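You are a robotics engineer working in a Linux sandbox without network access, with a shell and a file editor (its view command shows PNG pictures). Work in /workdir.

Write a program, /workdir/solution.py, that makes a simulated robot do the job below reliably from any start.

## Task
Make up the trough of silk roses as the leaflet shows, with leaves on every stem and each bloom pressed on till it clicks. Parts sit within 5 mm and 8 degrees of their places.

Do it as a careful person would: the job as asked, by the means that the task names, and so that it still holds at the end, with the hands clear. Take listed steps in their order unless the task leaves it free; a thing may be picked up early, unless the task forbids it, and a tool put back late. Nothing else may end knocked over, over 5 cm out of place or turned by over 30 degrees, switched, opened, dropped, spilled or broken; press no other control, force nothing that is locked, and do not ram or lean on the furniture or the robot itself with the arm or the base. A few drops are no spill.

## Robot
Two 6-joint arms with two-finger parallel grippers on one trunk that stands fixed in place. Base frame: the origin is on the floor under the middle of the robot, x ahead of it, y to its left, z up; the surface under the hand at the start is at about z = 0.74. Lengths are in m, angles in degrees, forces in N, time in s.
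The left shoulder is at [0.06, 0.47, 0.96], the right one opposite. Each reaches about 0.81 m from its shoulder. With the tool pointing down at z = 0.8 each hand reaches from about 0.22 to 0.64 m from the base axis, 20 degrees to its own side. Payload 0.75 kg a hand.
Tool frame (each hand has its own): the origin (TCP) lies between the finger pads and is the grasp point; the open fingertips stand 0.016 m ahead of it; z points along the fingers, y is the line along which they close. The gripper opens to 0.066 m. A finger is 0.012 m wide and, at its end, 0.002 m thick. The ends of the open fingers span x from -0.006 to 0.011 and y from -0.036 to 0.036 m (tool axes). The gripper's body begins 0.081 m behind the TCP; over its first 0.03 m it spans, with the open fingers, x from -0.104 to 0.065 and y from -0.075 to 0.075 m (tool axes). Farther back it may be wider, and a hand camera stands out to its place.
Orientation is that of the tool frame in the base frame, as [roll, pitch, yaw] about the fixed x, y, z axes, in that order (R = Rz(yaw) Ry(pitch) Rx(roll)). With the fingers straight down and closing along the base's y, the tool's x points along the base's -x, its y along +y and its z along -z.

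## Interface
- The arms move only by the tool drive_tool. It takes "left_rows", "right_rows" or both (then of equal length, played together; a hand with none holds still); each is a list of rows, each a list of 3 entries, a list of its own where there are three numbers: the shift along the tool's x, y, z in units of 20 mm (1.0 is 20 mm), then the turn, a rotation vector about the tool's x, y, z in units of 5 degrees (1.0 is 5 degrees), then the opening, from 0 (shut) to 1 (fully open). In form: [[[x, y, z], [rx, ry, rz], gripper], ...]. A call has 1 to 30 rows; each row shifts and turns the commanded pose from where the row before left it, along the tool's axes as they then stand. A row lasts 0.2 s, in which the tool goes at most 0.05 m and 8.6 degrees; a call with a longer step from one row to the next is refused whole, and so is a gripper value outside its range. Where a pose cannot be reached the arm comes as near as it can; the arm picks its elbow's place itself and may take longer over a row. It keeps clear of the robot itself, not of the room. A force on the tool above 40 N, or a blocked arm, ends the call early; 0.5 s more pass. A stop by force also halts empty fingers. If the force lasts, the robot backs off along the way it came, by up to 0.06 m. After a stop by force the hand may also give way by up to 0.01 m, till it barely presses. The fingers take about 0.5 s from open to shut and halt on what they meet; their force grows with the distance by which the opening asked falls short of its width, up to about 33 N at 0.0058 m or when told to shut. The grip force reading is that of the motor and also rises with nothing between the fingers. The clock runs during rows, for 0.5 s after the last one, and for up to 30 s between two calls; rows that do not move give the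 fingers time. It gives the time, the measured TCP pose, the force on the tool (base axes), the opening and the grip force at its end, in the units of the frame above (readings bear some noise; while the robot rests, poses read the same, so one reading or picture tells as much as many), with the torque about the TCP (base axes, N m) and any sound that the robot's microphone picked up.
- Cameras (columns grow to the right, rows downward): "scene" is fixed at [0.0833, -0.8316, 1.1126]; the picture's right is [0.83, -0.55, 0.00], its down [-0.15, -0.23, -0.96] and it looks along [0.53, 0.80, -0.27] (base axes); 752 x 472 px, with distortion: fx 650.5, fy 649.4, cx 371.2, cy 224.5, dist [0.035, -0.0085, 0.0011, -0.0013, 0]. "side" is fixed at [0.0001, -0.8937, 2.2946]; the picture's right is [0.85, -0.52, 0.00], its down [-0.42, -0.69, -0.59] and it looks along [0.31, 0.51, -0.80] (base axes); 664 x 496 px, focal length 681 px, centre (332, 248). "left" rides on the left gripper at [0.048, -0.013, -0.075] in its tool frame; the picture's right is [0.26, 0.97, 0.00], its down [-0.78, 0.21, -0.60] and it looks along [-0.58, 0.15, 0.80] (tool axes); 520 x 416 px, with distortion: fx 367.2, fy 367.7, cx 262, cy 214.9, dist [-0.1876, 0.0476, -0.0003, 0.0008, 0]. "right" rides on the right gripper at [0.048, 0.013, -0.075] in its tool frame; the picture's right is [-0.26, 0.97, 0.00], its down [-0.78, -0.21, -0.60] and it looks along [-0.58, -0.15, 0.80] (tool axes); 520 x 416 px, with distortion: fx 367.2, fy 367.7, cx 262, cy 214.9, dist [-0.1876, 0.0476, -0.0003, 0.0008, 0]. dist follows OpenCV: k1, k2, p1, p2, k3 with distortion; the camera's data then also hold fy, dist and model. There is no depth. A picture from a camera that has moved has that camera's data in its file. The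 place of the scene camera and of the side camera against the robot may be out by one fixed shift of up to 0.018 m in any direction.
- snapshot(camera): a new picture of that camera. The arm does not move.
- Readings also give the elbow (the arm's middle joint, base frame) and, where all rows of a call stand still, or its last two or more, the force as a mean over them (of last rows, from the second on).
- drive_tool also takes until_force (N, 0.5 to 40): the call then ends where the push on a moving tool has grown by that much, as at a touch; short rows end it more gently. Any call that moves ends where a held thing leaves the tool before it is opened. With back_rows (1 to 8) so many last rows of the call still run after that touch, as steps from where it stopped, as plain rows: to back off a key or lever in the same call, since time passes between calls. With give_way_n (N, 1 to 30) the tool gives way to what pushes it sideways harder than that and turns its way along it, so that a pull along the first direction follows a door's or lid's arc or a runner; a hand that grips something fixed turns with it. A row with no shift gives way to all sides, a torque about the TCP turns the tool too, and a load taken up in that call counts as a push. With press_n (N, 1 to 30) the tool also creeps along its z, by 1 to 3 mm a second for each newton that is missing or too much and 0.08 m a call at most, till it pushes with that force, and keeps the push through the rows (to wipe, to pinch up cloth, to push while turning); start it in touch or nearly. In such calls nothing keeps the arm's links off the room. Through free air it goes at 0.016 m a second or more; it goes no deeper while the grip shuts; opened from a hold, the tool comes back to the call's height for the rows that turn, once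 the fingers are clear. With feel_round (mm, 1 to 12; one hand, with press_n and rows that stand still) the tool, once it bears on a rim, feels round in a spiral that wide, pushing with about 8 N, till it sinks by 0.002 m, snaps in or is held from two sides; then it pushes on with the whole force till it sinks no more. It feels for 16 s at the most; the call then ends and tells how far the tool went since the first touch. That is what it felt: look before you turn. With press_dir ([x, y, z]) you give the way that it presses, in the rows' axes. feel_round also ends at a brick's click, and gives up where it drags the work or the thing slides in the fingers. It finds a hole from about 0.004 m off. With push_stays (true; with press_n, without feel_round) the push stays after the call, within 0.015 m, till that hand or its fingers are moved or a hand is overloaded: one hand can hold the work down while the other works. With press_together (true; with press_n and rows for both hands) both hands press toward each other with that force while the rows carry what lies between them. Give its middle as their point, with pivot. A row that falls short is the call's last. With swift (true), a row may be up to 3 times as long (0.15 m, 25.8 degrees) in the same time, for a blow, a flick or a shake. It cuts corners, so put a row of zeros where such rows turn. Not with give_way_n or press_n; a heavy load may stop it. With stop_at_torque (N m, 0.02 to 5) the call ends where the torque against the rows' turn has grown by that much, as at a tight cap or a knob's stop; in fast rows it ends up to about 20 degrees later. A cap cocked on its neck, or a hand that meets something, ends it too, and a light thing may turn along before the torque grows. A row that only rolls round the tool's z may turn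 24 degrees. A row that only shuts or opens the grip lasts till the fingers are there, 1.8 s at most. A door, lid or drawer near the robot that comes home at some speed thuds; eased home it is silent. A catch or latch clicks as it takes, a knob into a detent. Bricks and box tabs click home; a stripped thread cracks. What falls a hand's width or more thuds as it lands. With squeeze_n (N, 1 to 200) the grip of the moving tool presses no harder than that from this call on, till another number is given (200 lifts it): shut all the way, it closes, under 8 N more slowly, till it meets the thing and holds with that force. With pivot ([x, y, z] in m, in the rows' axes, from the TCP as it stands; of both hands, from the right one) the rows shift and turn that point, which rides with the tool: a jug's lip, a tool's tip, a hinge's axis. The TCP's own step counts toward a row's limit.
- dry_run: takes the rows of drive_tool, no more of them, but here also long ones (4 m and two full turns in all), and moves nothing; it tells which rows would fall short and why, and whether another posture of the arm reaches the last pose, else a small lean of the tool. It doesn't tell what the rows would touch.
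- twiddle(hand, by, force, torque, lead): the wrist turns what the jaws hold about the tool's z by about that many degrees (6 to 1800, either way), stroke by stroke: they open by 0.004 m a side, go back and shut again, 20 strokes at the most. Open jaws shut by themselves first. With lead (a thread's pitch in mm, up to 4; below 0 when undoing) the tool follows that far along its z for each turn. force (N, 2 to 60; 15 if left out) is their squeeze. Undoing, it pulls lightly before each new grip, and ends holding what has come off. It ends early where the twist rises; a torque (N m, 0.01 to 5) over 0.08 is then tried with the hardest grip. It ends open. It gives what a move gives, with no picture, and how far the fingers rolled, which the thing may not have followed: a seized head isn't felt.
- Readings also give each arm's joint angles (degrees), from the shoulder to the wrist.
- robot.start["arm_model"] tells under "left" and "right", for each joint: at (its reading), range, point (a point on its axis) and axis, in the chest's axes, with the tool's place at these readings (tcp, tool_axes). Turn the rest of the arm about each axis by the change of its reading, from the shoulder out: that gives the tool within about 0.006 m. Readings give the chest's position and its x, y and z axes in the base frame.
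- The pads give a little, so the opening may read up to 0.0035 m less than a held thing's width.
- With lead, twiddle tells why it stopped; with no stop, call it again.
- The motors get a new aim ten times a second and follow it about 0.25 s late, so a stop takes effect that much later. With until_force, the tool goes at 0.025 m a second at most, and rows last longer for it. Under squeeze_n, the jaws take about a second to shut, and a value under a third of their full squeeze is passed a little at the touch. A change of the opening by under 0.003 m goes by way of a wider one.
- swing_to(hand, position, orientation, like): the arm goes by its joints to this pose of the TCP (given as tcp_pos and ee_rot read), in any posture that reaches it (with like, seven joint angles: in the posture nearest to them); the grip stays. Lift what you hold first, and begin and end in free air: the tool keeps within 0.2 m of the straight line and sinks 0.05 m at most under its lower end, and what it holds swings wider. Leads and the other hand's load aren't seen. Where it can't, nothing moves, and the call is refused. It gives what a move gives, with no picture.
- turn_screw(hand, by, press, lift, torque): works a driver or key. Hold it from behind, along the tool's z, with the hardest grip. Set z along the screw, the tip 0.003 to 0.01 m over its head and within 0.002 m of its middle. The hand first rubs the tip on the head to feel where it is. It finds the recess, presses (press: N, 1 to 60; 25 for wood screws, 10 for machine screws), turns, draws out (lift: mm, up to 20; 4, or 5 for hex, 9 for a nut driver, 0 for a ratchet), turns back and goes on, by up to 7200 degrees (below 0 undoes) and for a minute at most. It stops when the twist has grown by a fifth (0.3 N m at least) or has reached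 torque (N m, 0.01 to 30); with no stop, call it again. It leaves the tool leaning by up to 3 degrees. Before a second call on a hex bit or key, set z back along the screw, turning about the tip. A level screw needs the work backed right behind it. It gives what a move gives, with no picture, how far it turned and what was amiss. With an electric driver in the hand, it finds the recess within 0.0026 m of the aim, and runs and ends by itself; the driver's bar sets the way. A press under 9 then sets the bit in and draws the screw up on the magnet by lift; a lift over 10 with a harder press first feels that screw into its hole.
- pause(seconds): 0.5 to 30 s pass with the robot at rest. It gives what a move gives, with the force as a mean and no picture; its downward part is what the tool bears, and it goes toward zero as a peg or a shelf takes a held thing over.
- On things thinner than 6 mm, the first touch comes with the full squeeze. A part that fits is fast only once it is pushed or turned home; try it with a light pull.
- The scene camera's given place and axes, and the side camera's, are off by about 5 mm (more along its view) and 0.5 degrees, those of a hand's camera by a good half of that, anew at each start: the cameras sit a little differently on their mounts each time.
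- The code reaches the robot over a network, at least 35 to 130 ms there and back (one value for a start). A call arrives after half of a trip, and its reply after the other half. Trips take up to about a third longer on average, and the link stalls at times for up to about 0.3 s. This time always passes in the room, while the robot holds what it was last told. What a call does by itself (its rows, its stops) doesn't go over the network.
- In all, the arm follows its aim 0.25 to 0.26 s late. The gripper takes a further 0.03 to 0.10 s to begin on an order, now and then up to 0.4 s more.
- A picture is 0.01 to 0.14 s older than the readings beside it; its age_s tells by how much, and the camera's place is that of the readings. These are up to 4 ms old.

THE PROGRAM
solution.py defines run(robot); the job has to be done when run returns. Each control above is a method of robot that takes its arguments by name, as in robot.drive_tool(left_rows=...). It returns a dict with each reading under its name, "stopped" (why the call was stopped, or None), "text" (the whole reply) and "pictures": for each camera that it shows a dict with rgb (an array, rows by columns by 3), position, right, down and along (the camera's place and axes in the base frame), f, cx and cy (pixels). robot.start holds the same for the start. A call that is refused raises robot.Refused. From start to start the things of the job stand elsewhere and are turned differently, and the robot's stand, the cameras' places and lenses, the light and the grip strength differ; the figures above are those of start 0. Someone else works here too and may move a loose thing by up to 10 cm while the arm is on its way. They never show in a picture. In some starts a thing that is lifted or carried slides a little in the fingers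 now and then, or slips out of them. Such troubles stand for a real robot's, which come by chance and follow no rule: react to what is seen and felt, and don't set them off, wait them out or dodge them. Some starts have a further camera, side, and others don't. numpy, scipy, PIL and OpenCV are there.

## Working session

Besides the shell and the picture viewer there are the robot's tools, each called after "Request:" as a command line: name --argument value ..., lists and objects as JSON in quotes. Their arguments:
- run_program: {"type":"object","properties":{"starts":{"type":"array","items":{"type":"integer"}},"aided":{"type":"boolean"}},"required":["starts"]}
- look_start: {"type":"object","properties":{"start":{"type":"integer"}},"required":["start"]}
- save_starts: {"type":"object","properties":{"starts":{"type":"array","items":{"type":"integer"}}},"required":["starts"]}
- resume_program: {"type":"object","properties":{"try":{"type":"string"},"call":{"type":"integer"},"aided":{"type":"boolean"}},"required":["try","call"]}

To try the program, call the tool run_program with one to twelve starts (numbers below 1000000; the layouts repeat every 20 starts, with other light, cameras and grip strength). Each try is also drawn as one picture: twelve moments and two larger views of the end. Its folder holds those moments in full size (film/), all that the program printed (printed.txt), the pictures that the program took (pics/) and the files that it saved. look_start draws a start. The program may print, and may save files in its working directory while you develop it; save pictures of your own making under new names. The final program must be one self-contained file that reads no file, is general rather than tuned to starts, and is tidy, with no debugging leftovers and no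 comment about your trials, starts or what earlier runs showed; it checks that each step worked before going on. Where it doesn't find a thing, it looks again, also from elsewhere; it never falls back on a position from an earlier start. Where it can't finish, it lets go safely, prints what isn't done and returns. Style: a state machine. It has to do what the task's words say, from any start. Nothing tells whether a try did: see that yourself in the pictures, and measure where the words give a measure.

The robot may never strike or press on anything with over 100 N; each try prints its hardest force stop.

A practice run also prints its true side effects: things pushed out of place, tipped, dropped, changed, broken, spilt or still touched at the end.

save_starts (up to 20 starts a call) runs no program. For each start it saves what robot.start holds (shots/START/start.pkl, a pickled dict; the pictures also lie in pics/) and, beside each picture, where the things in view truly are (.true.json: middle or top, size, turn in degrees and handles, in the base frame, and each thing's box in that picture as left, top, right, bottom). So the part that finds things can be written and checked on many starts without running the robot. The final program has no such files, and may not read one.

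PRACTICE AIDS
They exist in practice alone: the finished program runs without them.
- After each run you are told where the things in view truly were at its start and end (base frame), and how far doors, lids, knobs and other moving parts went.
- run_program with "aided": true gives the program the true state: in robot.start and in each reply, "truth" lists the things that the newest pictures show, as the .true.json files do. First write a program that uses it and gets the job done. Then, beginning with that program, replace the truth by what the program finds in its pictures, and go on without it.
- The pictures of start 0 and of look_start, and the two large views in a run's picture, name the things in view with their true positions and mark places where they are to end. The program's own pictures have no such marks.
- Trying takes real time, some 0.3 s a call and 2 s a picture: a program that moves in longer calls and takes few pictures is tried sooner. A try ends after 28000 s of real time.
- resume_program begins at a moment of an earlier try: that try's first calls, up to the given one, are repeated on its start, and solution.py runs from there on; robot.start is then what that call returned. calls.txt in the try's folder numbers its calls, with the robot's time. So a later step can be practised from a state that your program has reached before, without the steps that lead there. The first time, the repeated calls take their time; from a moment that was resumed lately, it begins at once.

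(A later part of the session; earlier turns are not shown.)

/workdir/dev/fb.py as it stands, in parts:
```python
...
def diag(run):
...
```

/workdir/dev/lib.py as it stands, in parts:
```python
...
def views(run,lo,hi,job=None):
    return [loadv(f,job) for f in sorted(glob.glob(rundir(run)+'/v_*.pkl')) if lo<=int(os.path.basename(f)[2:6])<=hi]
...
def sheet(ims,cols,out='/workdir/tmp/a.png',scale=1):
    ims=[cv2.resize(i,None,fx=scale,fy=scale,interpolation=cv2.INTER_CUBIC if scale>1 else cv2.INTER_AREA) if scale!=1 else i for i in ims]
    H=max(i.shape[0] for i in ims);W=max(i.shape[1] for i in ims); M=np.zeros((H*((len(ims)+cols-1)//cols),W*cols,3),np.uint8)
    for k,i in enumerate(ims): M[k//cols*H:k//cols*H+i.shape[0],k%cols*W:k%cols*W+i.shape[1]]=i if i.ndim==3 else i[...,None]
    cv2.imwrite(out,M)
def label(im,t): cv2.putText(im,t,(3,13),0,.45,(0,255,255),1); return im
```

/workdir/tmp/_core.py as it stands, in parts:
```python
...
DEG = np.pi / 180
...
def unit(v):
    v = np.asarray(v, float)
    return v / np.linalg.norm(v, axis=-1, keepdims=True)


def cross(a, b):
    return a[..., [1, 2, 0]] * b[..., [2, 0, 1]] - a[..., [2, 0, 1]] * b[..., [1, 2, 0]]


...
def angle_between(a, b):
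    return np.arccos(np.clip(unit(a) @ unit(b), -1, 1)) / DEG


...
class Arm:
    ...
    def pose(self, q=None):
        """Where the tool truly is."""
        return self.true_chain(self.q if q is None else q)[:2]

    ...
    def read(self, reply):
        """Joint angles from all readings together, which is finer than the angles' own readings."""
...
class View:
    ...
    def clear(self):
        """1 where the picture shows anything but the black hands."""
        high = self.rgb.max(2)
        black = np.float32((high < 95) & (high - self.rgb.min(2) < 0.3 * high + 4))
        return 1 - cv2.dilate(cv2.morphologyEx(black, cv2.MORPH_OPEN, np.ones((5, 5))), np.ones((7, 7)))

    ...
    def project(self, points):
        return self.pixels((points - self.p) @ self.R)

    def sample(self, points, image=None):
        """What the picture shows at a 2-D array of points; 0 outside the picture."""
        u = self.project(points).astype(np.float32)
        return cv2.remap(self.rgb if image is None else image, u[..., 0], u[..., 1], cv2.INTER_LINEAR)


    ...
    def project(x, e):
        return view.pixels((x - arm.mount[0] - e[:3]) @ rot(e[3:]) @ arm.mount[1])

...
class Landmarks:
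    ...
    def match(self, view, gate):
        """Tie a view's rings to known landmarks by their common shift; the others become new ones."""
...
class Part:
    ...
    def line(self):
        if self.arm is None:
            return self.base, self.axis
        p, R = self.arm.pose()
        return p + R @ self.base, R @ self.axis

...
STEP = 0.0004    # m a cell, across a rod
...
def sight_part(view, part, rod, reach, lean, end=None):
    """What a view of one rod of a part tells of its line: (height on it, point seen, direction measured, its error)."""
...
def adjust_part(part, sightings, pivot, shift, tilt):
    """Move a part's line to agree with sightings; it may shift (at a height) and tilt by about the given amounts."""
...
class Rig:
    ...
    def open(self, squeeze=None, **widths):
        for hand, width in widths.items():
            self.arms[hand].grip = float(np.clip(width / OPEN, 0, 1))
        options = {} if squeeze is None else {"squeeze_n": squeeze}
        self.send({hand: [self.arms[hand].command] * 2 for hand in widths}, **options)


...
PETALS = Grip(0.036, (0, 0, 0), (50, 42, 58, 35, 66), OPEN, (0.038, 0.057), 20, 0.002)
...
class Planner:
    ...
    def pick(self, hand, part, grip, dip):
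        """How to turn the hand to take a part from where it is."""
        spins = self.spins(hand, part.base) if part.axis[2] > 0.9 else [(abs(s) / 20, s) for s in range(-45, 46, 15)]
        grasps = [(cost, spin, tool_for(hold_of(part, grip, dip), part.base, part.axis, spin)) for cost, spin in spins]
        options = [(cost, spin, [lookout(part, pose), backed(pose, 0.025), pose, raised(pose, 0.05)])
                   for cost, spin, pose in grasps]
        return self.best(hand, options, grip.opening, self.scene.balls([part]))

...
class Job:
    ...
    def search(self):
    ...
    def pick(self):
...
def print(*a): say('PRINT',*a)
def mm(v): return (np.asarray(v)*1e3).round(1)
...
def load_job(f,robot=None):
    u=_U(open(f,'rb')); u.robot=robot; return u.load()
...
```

View /workdir/tmp/a.png

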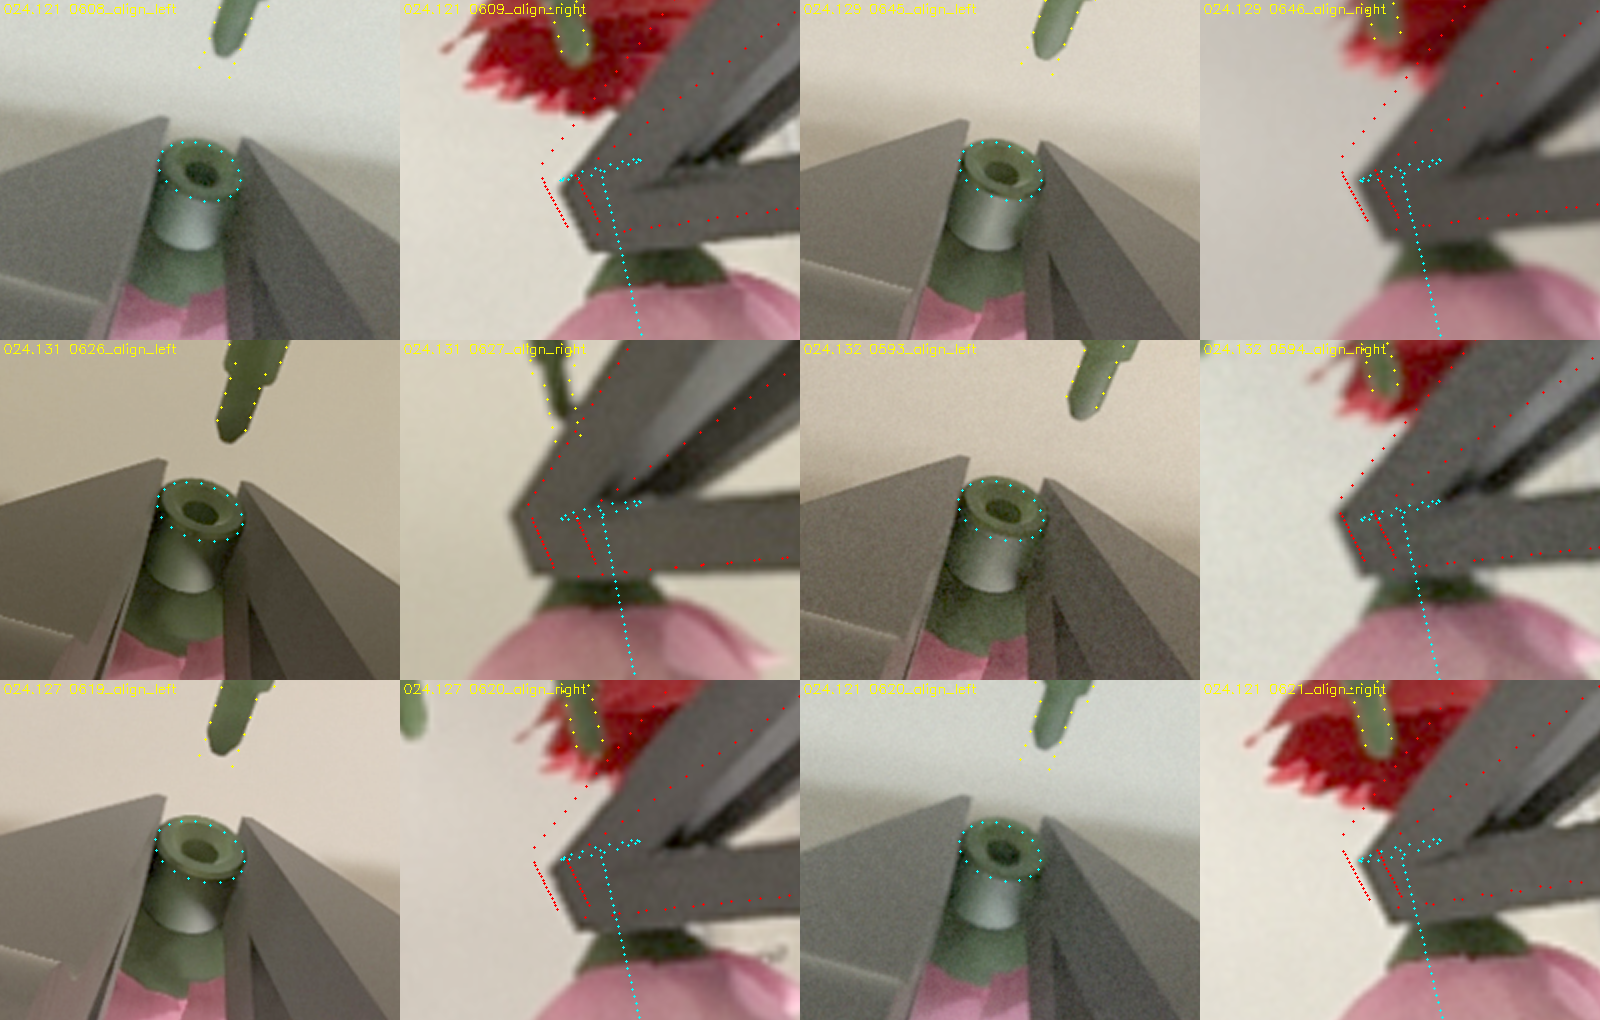

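```bash
cd /workdir; cat > dev/st2.py <<'E'
"""bloom press statistics by slot and dip: st2.py 022 023 ..."""
import sys,glob,re,collections
S=collections.defaultdict(list)
for r in sys.argv[1:]:
  for d in sorted(glob.glob(f'/workdir/runs/{r}_start*')):
    cur=None
    for l in open(d+'/log.txt'):
        m=re.search(r"choose->pick.*\('(\w+)', '(\w+)', (\d)\) cost (\S+) from \[(.*?)\] (\w+) dip (\S+).* pass (\w+)",l)
        if m: cur=(m[1],m[3],m[6],m[7] if m[8]=='False' else 'pass'); n=0; cost=m[4]
        m=re.search(r'^(\d+) press->(\w+) .*depth \[(.*)\]',l)
        if m and cur and cur[0]=='bloom':
            if m[2]=='release': S[cur].append(n)
            else: n+=1
for k,v in sorted(S.items()): print(k,len(v),v)
E
python dev/st2.py 021 022 023 024; cd dev; python d12.py 024.118:497 024.128:494 024.119:515 024.135:480 024.137:581 024.129:708
```

```text
('bloom', '0', 'right', 'pass') 23 [0, 0, 0, 0, 0, 0, 0, 0, 0, 0, 0, 0, 0, 0, 0, 0, 0, 0, 0, 0, 0, 0, 0]
('bloom', '1', 'right', 'pass') 23 [0, 0, 0, 0, 1, 0, 0, 0, 0, 0, 0, 0, 0, 0, 0, 0, 0, 0, 0, 0, 0, 0, 0]
('bloom', '2', 'right', 'pass') 21 [0, 0, 0, 0, 0, 0, 0, 0, 0, 0, 0, 7, 0, 0, 0, 3, 4, 0, 0, 0, 0]
('bloom', '3', 'right', '35') 21 [0, 0, 0, 0, 0, 0, 0, 0, 0, 0, 0, 0, 0, 0, 0, 1, 0, 0, 0, 0, 0]
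('bloom', '4', 'right', '50') 22 [0, 1, 0, 0, 2, 0, 0, 0, 1, 0, 0, 0, 0, 0, 0, 0, 0, 0, 0, 0, 0, 1]
('bloom', '5', 'right', '58') 5 [0, 0, 0, 0, 0]
('bloom', '5', 'right', '66') 18 [0, 0, 0, 0, 0, 0, 2, 8, 1, 0, 0, 8, 1, 0, 0, 0, 1, 0]
```

View /workdir/tmp/a.png

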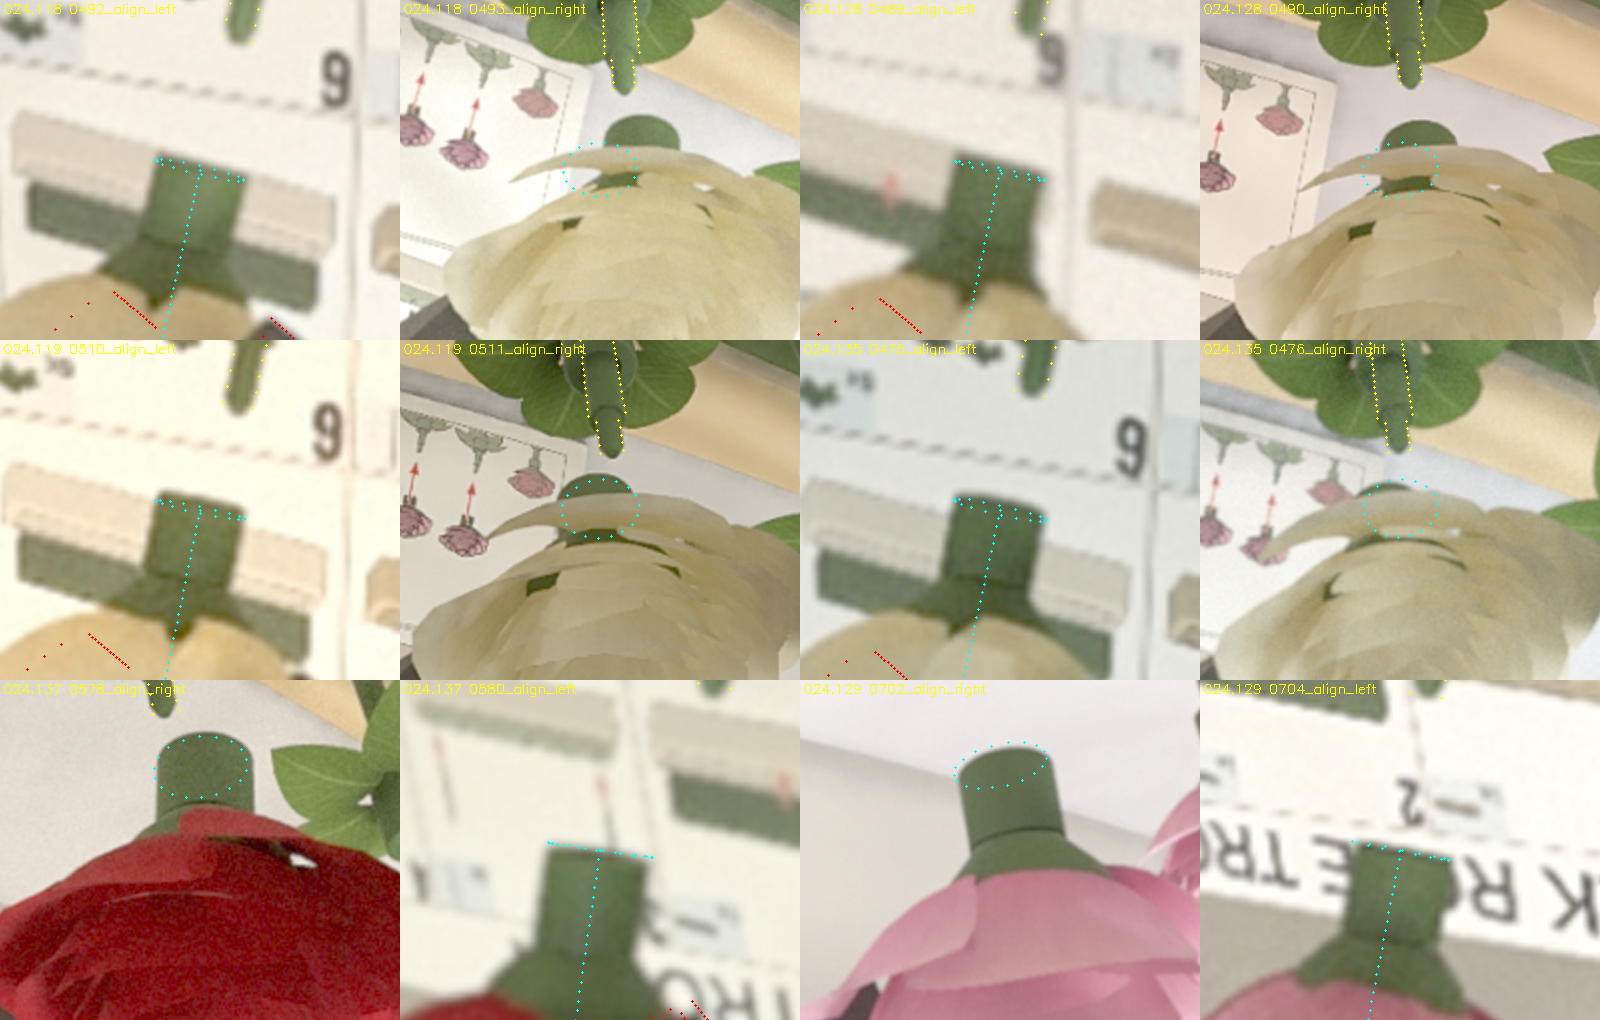

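```bash
cd /workdir/dev; cat > o1.py <<'E'
"""collect every bloom gauge situation: (job before, views)"""
from lib import *
import re
def cases(runs,first=True):
    for r in runs:
        for d in sorted(glob.glob(f'/workdir/runs/{r}_start*')):
            L=open(d+'/log.txt').read().split('\n'); cur=None
            for i,l in enumerate(L):
                m=re.search(r"choose->pick.*\('(\w+)', '(\w+)', (\d)\)",l)
                if m: cur=m.groups(); k=0
                m=re.match(r'(\d+) align->press',l)
                if m and cur[0]=='bloom':
                    nxt=[x for x in L[i+1:i+4] if ' press->' in x]
                    if nxt and (k==0 or not first):
                        yield d,int(m[1]),int(nxt[0].split()[0]),cur,k,'release' in nxt[0]
                    k+=1
if __name__=='__main__':
    acc={}
    for d,n0,n1,cur,k,ok in cases(['024']):
        if cur[2] not in '345' or not ok: continue
        job=load_job(f'{d}/s_{n1:04d}_press.pkl'); p=job.part; V=views(d,n0+1,n1,job); arm=p.arm; arm.q=V[0].d['qs'][arm.hand]; b,a=p.line()
        for v in V:
            if v.arm is arm: continue
            side=unit(cross(a,v.p-b)); el=np.arcsin(unit(v.p-b)@a)/DEG
            pts=b+np.arange(30,-5,-.1)[:,None,None]*1e-3*a+np.arange(-25,25,.1)[None,:,None]*1e-3*side
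            acc.setdefault(cur[1],[]).append((v.sample(pts),el))
    ims=[]
    for c,L in acc.items():
        print(c,np.round([e for _,e in L]))
        for im in (np.mean([i for i,_ in L],0),L[0][0],L[3][0]):
            im=(255*(im[...,::-1]/255)**.6).astype(np.uint8).copy()
            for z in range(0,30,5):
                for x in range(-20,21,5): cv2.circle(im,(250+x*10,300-z*10),1,(255,0,0),-1)
            ims.append(im)
    sheet(ims,3)
E
python o1.py
```

```text
red [5. 4. 3. 1. 5. 5. 5. 6. 4. 4. 5.]
pink [5. 5. 4. 4. 3. 2. 4. 3. 4. 6. 4. 3. 5. 4. 4. 4. 5. 5. 5. 4.]
cream [5. 4. 4. 7. 4. 5. 5.]
```

View /workdir/tmp/a.png

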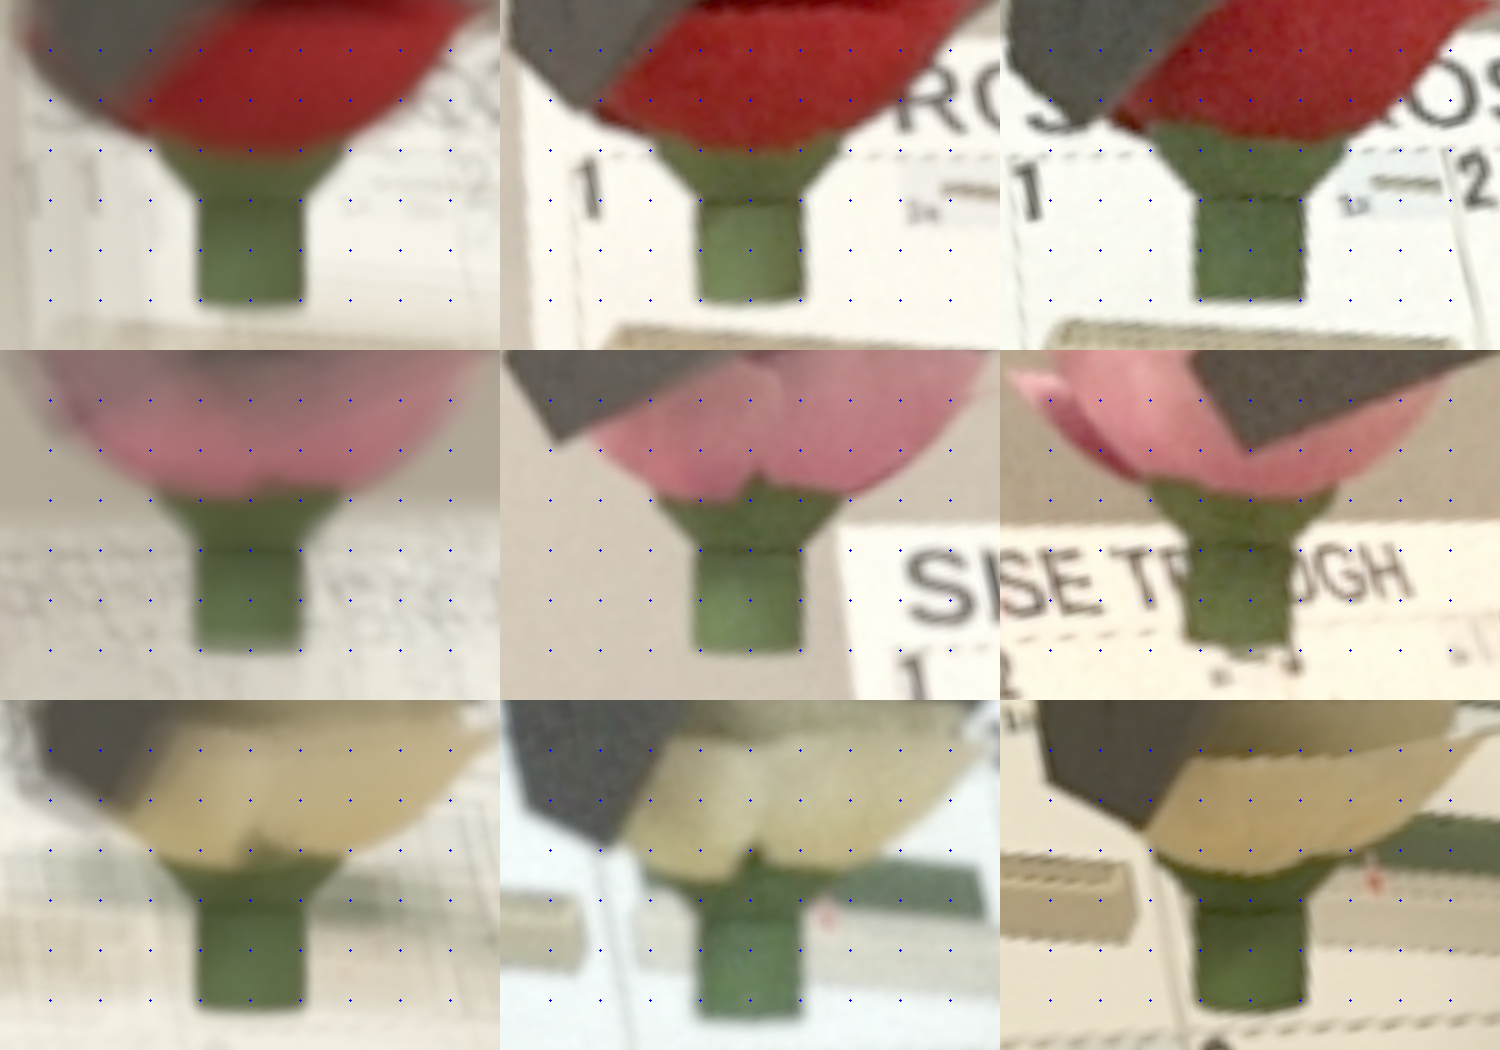

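```bash
cd /workdir/dev; cat > o2.py <<'E'
from o1 import *
SEPAL_START, SEPAL_FLARE = 0.0103, 0.68
CALYX_RADIUS=0.0055
def calyx_outline(axis, sight):
    """Points on the outline of a bloom's green foot, from the middle of its base, and the outline's normals there."""
    side = unit(cross(axis, sight))
    ahead, slope = cross(side, axis), axis @ sight
    points, normals = [], []
    for across in np.linspace(-0.9, 0.9, 9):
        radial = across * side + np.copysign(np.sqrt(1 - across ** 2), slope) * ahead
        points.append(CALYX_RADIUS * radial)
        normals.append(radial * abs(slope) - axis * abs(radial @ sight))
    for height in np.r_[0.0015:0.01:0.0013, 0.0115:0.0155:0.0009]:
        flare = SEPAL_FLARE * (height > SEPAL_START)
        deep = flare * slope / (ahead @ sight)
        for way in (-1, 1) if abs(deep) < 1 else ():
            radial = way * np.sqrt(1 - deep ** 2) * side + deep * ahead
            points.append(height * axis + (CALYX_RADIUS + flare * (height - SEPAL_START)) * radial)
            normals.append(radial - flare * axis)
    return np.array(points), unit(normals)

DBG=[]
def sight_calyx(view, bloom, reach):
    """What the outline of a bloom's green foot, even a part of it, tells of its line; in the form of sight_part."""
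    base, axis = bloom.line()
    sight = unit(base + 0.007 * axis - view.p)
    side = unit(cross(axis, sight))
    up = cross(sight, side)
    points, normals = calyx_outline(axis, sight)
    tone = np.sqrt(cv2.GaussianBlur(view.rgb, (0, 0), 0.6) + 4)

    def evidence(places):
        inner, outer = (view.sample(places + s * 0.0005 * normals, tone) for s in (-1, 1))
        edge = np.abs(outer - inner).max(-1)
        return (edge / (edge + 1.5) * view.sample(places - 0.001 * normals, view.green)
                * (1 - 0.7 * view.sample(places + 0.001 * normals, view.green)) * view.sample(places + 0.001 * normals, view.lit))

    steps = np.arange(-reach, reach, STEP)
    shifts = (steps[:, None, None] * side + steps[:, None] * up).reshape(-1, 1, 3)
    score = evidence(base + shifts + points).sum(1) * np.exp(-(shifts[:, 0] ** 2).sum(1) / 0.016 ** 2)
    base = base + shifts[score.argmax(), 0]
    probes = np.linspace(-0.001, 0.001, 11)
    profile = evidence(base + points + probes[:, None, None] * normals)
    weight = np.where(profile.max(0) > 0.3, profile.max(0), 0)
    offset = probes @ profile ** 6 / ((profile ** 6).sum(0) + 1e-12)
    DBG.append((view, base + points + offset[:, None] * normals, weight, score.max()))
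    if weight.sum() < 2.5:
        return []
    heights = points @ axis
    middle = np.average(heights, weights=weight * (normals @ side) ** 2 + 1e-9)
    A = np.c_[normals @ side, normals @ side * (heights - middle), normals @ up]
    cov = np.linalg.inv((A.T * weight) @ A / 0.0005 ** 2 + np.diag([0.01, 0.3, 0.01]) ** 2 * 0 + np.diag(np.array([0.01, 0.3, 0.01]) ** -2))
    aside, slant, rise = cov @ (A.T * weight) @ offset / 0.0005 ** 2
    errors = np.sqrt(np.diag(cov))
    arm = min(errors[0] / errors[1], 0.008)
    base = base + aside * side + rise * up
    DBG[-1]+=(slant/DEG,errors[1]/DEG,mm(errors[[0,2]]),mm(arm))
    return ([(middle + s * arm, base + (middle + s * arm) * axis + s * arm * slant * side, side, 1.4 * errors[0]) for s in (-1, 1)]
            + [(middle, base + middle * axis, up, errors[2] + 0.001)])

def lit(v):
    high = v.rgb.max(2)
    black = np.float32((high < 95) & (high - v.rgb.min(2) < 0.3 * high + 4) & (v.green < 0.5))
    return 1 - cv2.morphologyEx(black, cv2.MORPH_OPEN, np.ones((5, 5)))

def gauge(part,V):
    for reach,tilt in ((.012,.06),(.002,.06)):
        DBG.clear()
        seen=[s for v in V for s in sight_calyx(v,part,reach)]
        if seen: adjust_part(part,seen,.005,[.003,.003 if part.grip==PETALS else .0004,.003],[tilt,tilt if part.grip==PETALS else .005,tilt])
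def pic(v,part,d,tag,size=130):
    b,a=part.line(); Z=np.linalg.norm(v.p-b)*1e3/v.K[0,0]*7.5; im=cv2.resize(bgr(v,.55),None,fx=Z,fy=Z,interpolation=cv2.INTER_CUBIC)
    P=lambda x: tuple(int(round(c)) for c in (v.project(x)+.5)*Z-.5)
    for x,w in zip(d[1],d[2]): cv2.circle(im,P(x),2 if w else 1,(0,255,255) if w else (0,0,255),-1)
    for z in np.arange(0,.02,.001): cv2.circle(im,P(b+z*a),1,(255,255,0),-1)
    c=np.clip(np.array(P(b+.006*a)),[size,size],np.array(im.shape[1::-1])-[size,size]); return label(im[c[1]-size:c[1]+size,c[0]-size:c[0]+size].copy(),tag)
if __name__=='__main__':
    ims=[]
    for d,n0,n1,cur,k,ok in cases(sys.argv[1].split(',')):
        if cur[2] not in sys.argv[2]: continue
        old=load_job(f'{d}/s_{n1:04d}_press.pkl').part
        job=load_job(f'{d}/s_{n0:04d}_align.pkl'); p=job.part; V=views(d,n0+1,n1,job); arm=p.arm; arm.q=V[0].d['qs'][arm.hand]
        for v in V: v.lit=lit(v)
        t=time.time(); b0=p.base.copy(); gauge(p,V); t=time.time()-t; dh=arm.pose()[1]@(p.base-old.base)
        print(d[-3:],cur[2],'ok  ' if ok else 'FAIL','new-old',mm(dh),'new-prior',mm(p.base-b0),'tilt',round(angle_between(p.axis,old.axis),1),[(round(float(x[3]),1),*[round(float(y),1) for y in x[4:6]]) for x in DBG],round(t,2))
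        ims+=[pic(x[0],p,x,d[-3:]+' '+cur[2]+('' if ok else ' FAIL')) for x in DBG[:1]+DBG[-1:]]
    sheet(ims,6)
E
python o2.py 024 2; cp ../tmp/a.png ../tmp/b.png; python o2.py 024 5
```

```text
118 2 ok   new-old [-1.   0.8 -1.2] new-prior [-0.5  0.5 -0.4] tilt 0.3 [(6.2, 8.8, 12.8), (2.5, 2.9, 15.3)] 0.17
119 2 ok   new-old [-0.   0.  -0.2] new-prior [ 0.4 -0.1  0.6] tilt 2.4 [(14.5, 1.8, 2.4), (4.0, 3.1, 13.3)] 0.12
121 2 FAIL new-old [-2.3 -0.3 -0.6] new-prior [-0.5 -0.2 -1.7] tilt 4.2 [(6.0, -5.9, 13.6), (3.2, -3.2, 14.0)] 0.12
124 2 ok   new-old [-0.2  0.2 -0.9] new-prior [ 0.3  0.  -0. ] tilt 0.0 [(6.4, -0.0, 17.2), (2.3,)] 0.11
127 2 ok   new-old [1.6 0.  0.4] new-prior [-0.4 -0.2  1.5] tilt 0.3 [(5.8, -12.6, 10.8), (0.9,)] 0.11
128 2 ok   new-old [-0.4  0.3 -1.3] new-prior [ 0.1 -0.   0.2] tilt 0.1 [(6.0, 0.0, 17.2), (1.5,)] 0.11
129 2 FAIL new-old [-0.4  0.3 -1. ] new-prior [-0.2 -0.1  0.7] tilt 0.1 [(5.5, 0.0, 17.2), (0.8,)] 0.11
131 2 FAIL new-old [-0.3  0.  -0.9] new-prior [ 0.4  0.2 -1.3] tilt 0.5 [(9.7, -0.9, 3.4), (1.5,)] 0.11
132 2 ok   new-old [-2.3  0.2 -2.5] new-prior [ 0.9  0.2 -1.8] tilt 0.4 [(8.5, 3.4, 3.7), (1.6,)] 0.11
134 2 ok   new-old [ 0.5  0.4 -0.5] new-prior [-1.2 -0.3  1.8] tilt 0.1 [(6.8, -3.9, 15.4), (0.7,)] 0.12
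135 2 ok   new-old [-1.   0.1 -1.4] new-prior [ 0.3  0.2 -1.4] tilt 0.1 [(6.0, 0.0, 17.2), (0.8,)] 0.11
137 2 ok   new-old [ 0.5  0.2 -1.2] new-prior [0.6 0.  0.4] tilt 1.4 [(6.4, 0.0, 17.2), (3.3, 5.2, 14.0)] 0.11
118 5 FAIL new-old [-7.1  3.3 -0.3] new-prior [ 0.7  0.5 -1.8] tilt 7.0 [(16.9, 1.7, 2.5), (12.3, -3.0, 2.4)] 0.17
119 5 FAIL new-old [ 0.8 -0.3 -1.3] new-prior [-1.3 -1.9 -0.4] tilt 0.5 [(17.1, 0.3, 3.0), (10.9, -0.1, 2.5)] 0.12
121 5 ok   new-old [-0.6  0.3 -1.2] new-prior [-0.4 -1.2 -0.1] tilt 1.4 [(16.6, 0.2, 2.4), (9.6, -0.3, 3.2)] 0.11
124 5 ok   new-old [ 1.8 -1.1 -1.4] new-prior [ 1.2 -1.8 -0.5] tilt 2.2 [(19.3, 1.1, 2.7), (8.0, 0.7, 3.0)] 0.12
127 5 ok   new-old [-0.4  0.1 -0.3] new-prior [-1.  -2.9  1.2] tilt 4.5 [(18.7, -0.0, 2.2), (15.3, -2.6, 2.7)] 0.11
128 5 FAIL new-old [-3.7  1.5 -0.6] new-prior [-0.6 -0.6 -0.1] tilt 3.6 [(15.6, -0.1, 2.6), (9.9, -2.9, 3.4)] 0.1
129 5 FAIL new-old [ 1.4 -0.8 -0.8] new-prior [-0.3 -1.6  0.2] tilt 1.2 [(18.6, -0.0, 2.4), (7.3, 0.9, 4.2)] 0.08
131 5 ok   new-old [-2.2  1.  -0.3] new-prior [ 0.8 -3.5 -0.1] tilt 1.4 [(22.0, -0.0, 1.9), (7.5, 0.7, 3.6)] 0.1
132 5 ok   new-old [-1.5  0.7 -0.4] new-prior [-0.7 -1.9 -1.3] tilt 2.2 [(17.7, -0.3, 2.8), (10.2, -1.1, 3.4)] 0.09
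134 5 ok   new-old [ 1.3 -0.4  0.2] new-prior [-0.5 -1.1  1. ] tilt 4.3 [(16.6, 0.9, 2.1), (9.9, -4.3, 3.1)] 0.1
135 5 FAIL new-old [ 2.1 -1.2 -1.4] new-prior [-0.1 -3.1  0.8] tilt 2.6 [(18.6, 1.2, 2.4), (5.4, -0.6, 4.0)] 0.1
137 5 ok   new-old [-0.8  0.6 -1.3] new-prior [-0.5 -1.  -0.7] tilt 4.7 [(16.1, 0.2, 3.7), (9.7, -3.2, 3.0)] 0.11
```

View /workdir/tmp/b.png

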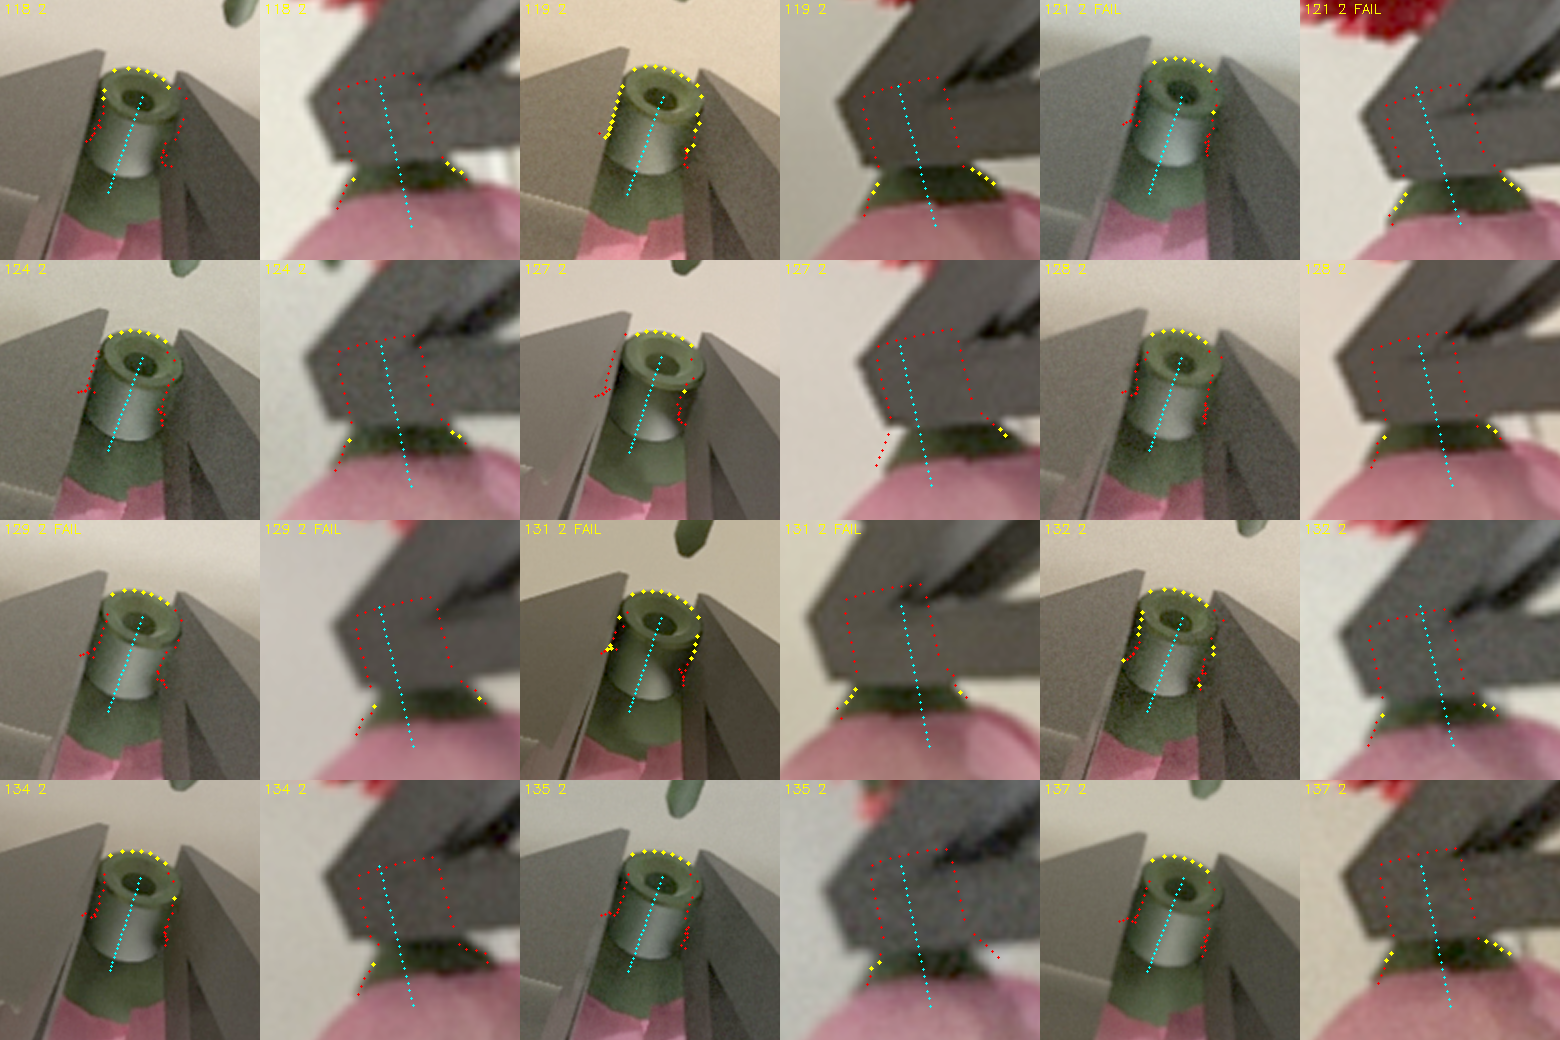

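View /workdir/tmp/a.png

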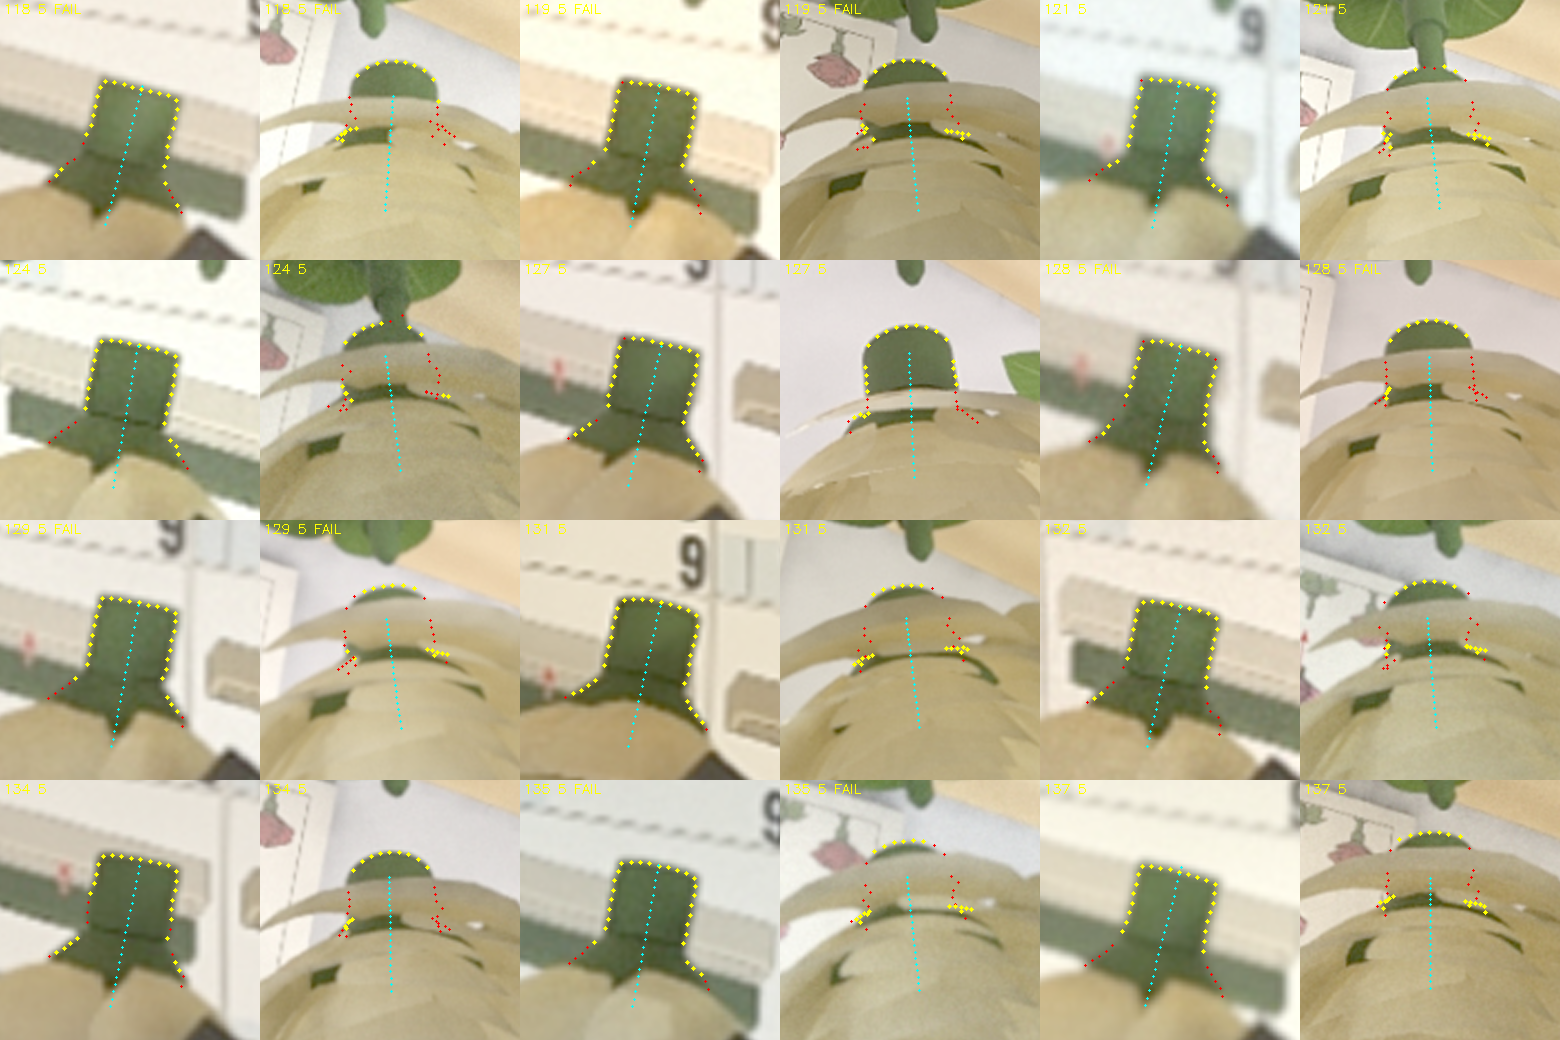

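```bash
cd /workdir/dev; cat > o3.py <<'E'
from o2 import *
ims=[]
for d,n0,n1,cur,k,ok in cases(['024']):
    if cur[2]!='2': continue
    job=load_job(f'{d}/s_{n0:04d}_align.pkl'); p=job.part; V=views(d,n0+1,n1,job); arm=p.arm; arm.q=V[0].d['qs'][arm.hand]; b,a=p.line()
    v=V[-1]; side=unit(cross(a,v.p-b))
    pts=b+np.arange(22,4,-.12)[:,None,None]*1e-3*a+np.arange(-16,16,.12)[None,:,None]*1e-3*side
    im=v.sample(pts); g=v.sample(pts,v.green); l=v.sample(pts,lit(v))
    print(d[-3:],im[65:80:7,133].round())
    ims+=[(255*(im[...,::-1]/255)**.6).astype(np.uint8),(g*255).astype(np.uint8),(l*255).astype(np.uint8)]
sheet(ims,6)
E
python o3.py
```

```text
118 [[41. 23. 19.]
 [19. 13.  3.]
 [16. 15.  4.]]
119 [[12. 11.  2.]
 [ 9. 11.  4.]
 [ 6.  7.  2.]]
121 [[26. 29. 15.]
 [22. 27. 14.]
 [28. 28. 18.]]
124 [[32. 18. 17.]
 [11. 10.  3.]
 [11. 14.  5.]]
127 [[20. 23. 10.]
 [18. 22. 10.]
 [20. 20. 12.]]
128 [[27. 11.  8.]
 [11.  7.  2.]
 [ 9.  9.  4.]]
129 [[17. 20.  9.]
 [16. 19. 10.]
 [18. 19. 12.]]
131 [[45. 23. 20.]
 [20. 10.  6.]
 [10. 10.  2.]]
132 [[30. 21. 14.]
 [18. 18.  8.]
 [12. 17.  7.]]
134 [[ 9. 11.  5.]
 [ 6.  8.  3.]
 [ 9. 10.  6.]]
135 [[41. 24. 23.]
 [17. 14.  7.]
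 [10. 12.  5.]]
137 [[49. 23. 21.]
 [22. 10.  7.]
 [ 8.  5.  1.]]
```

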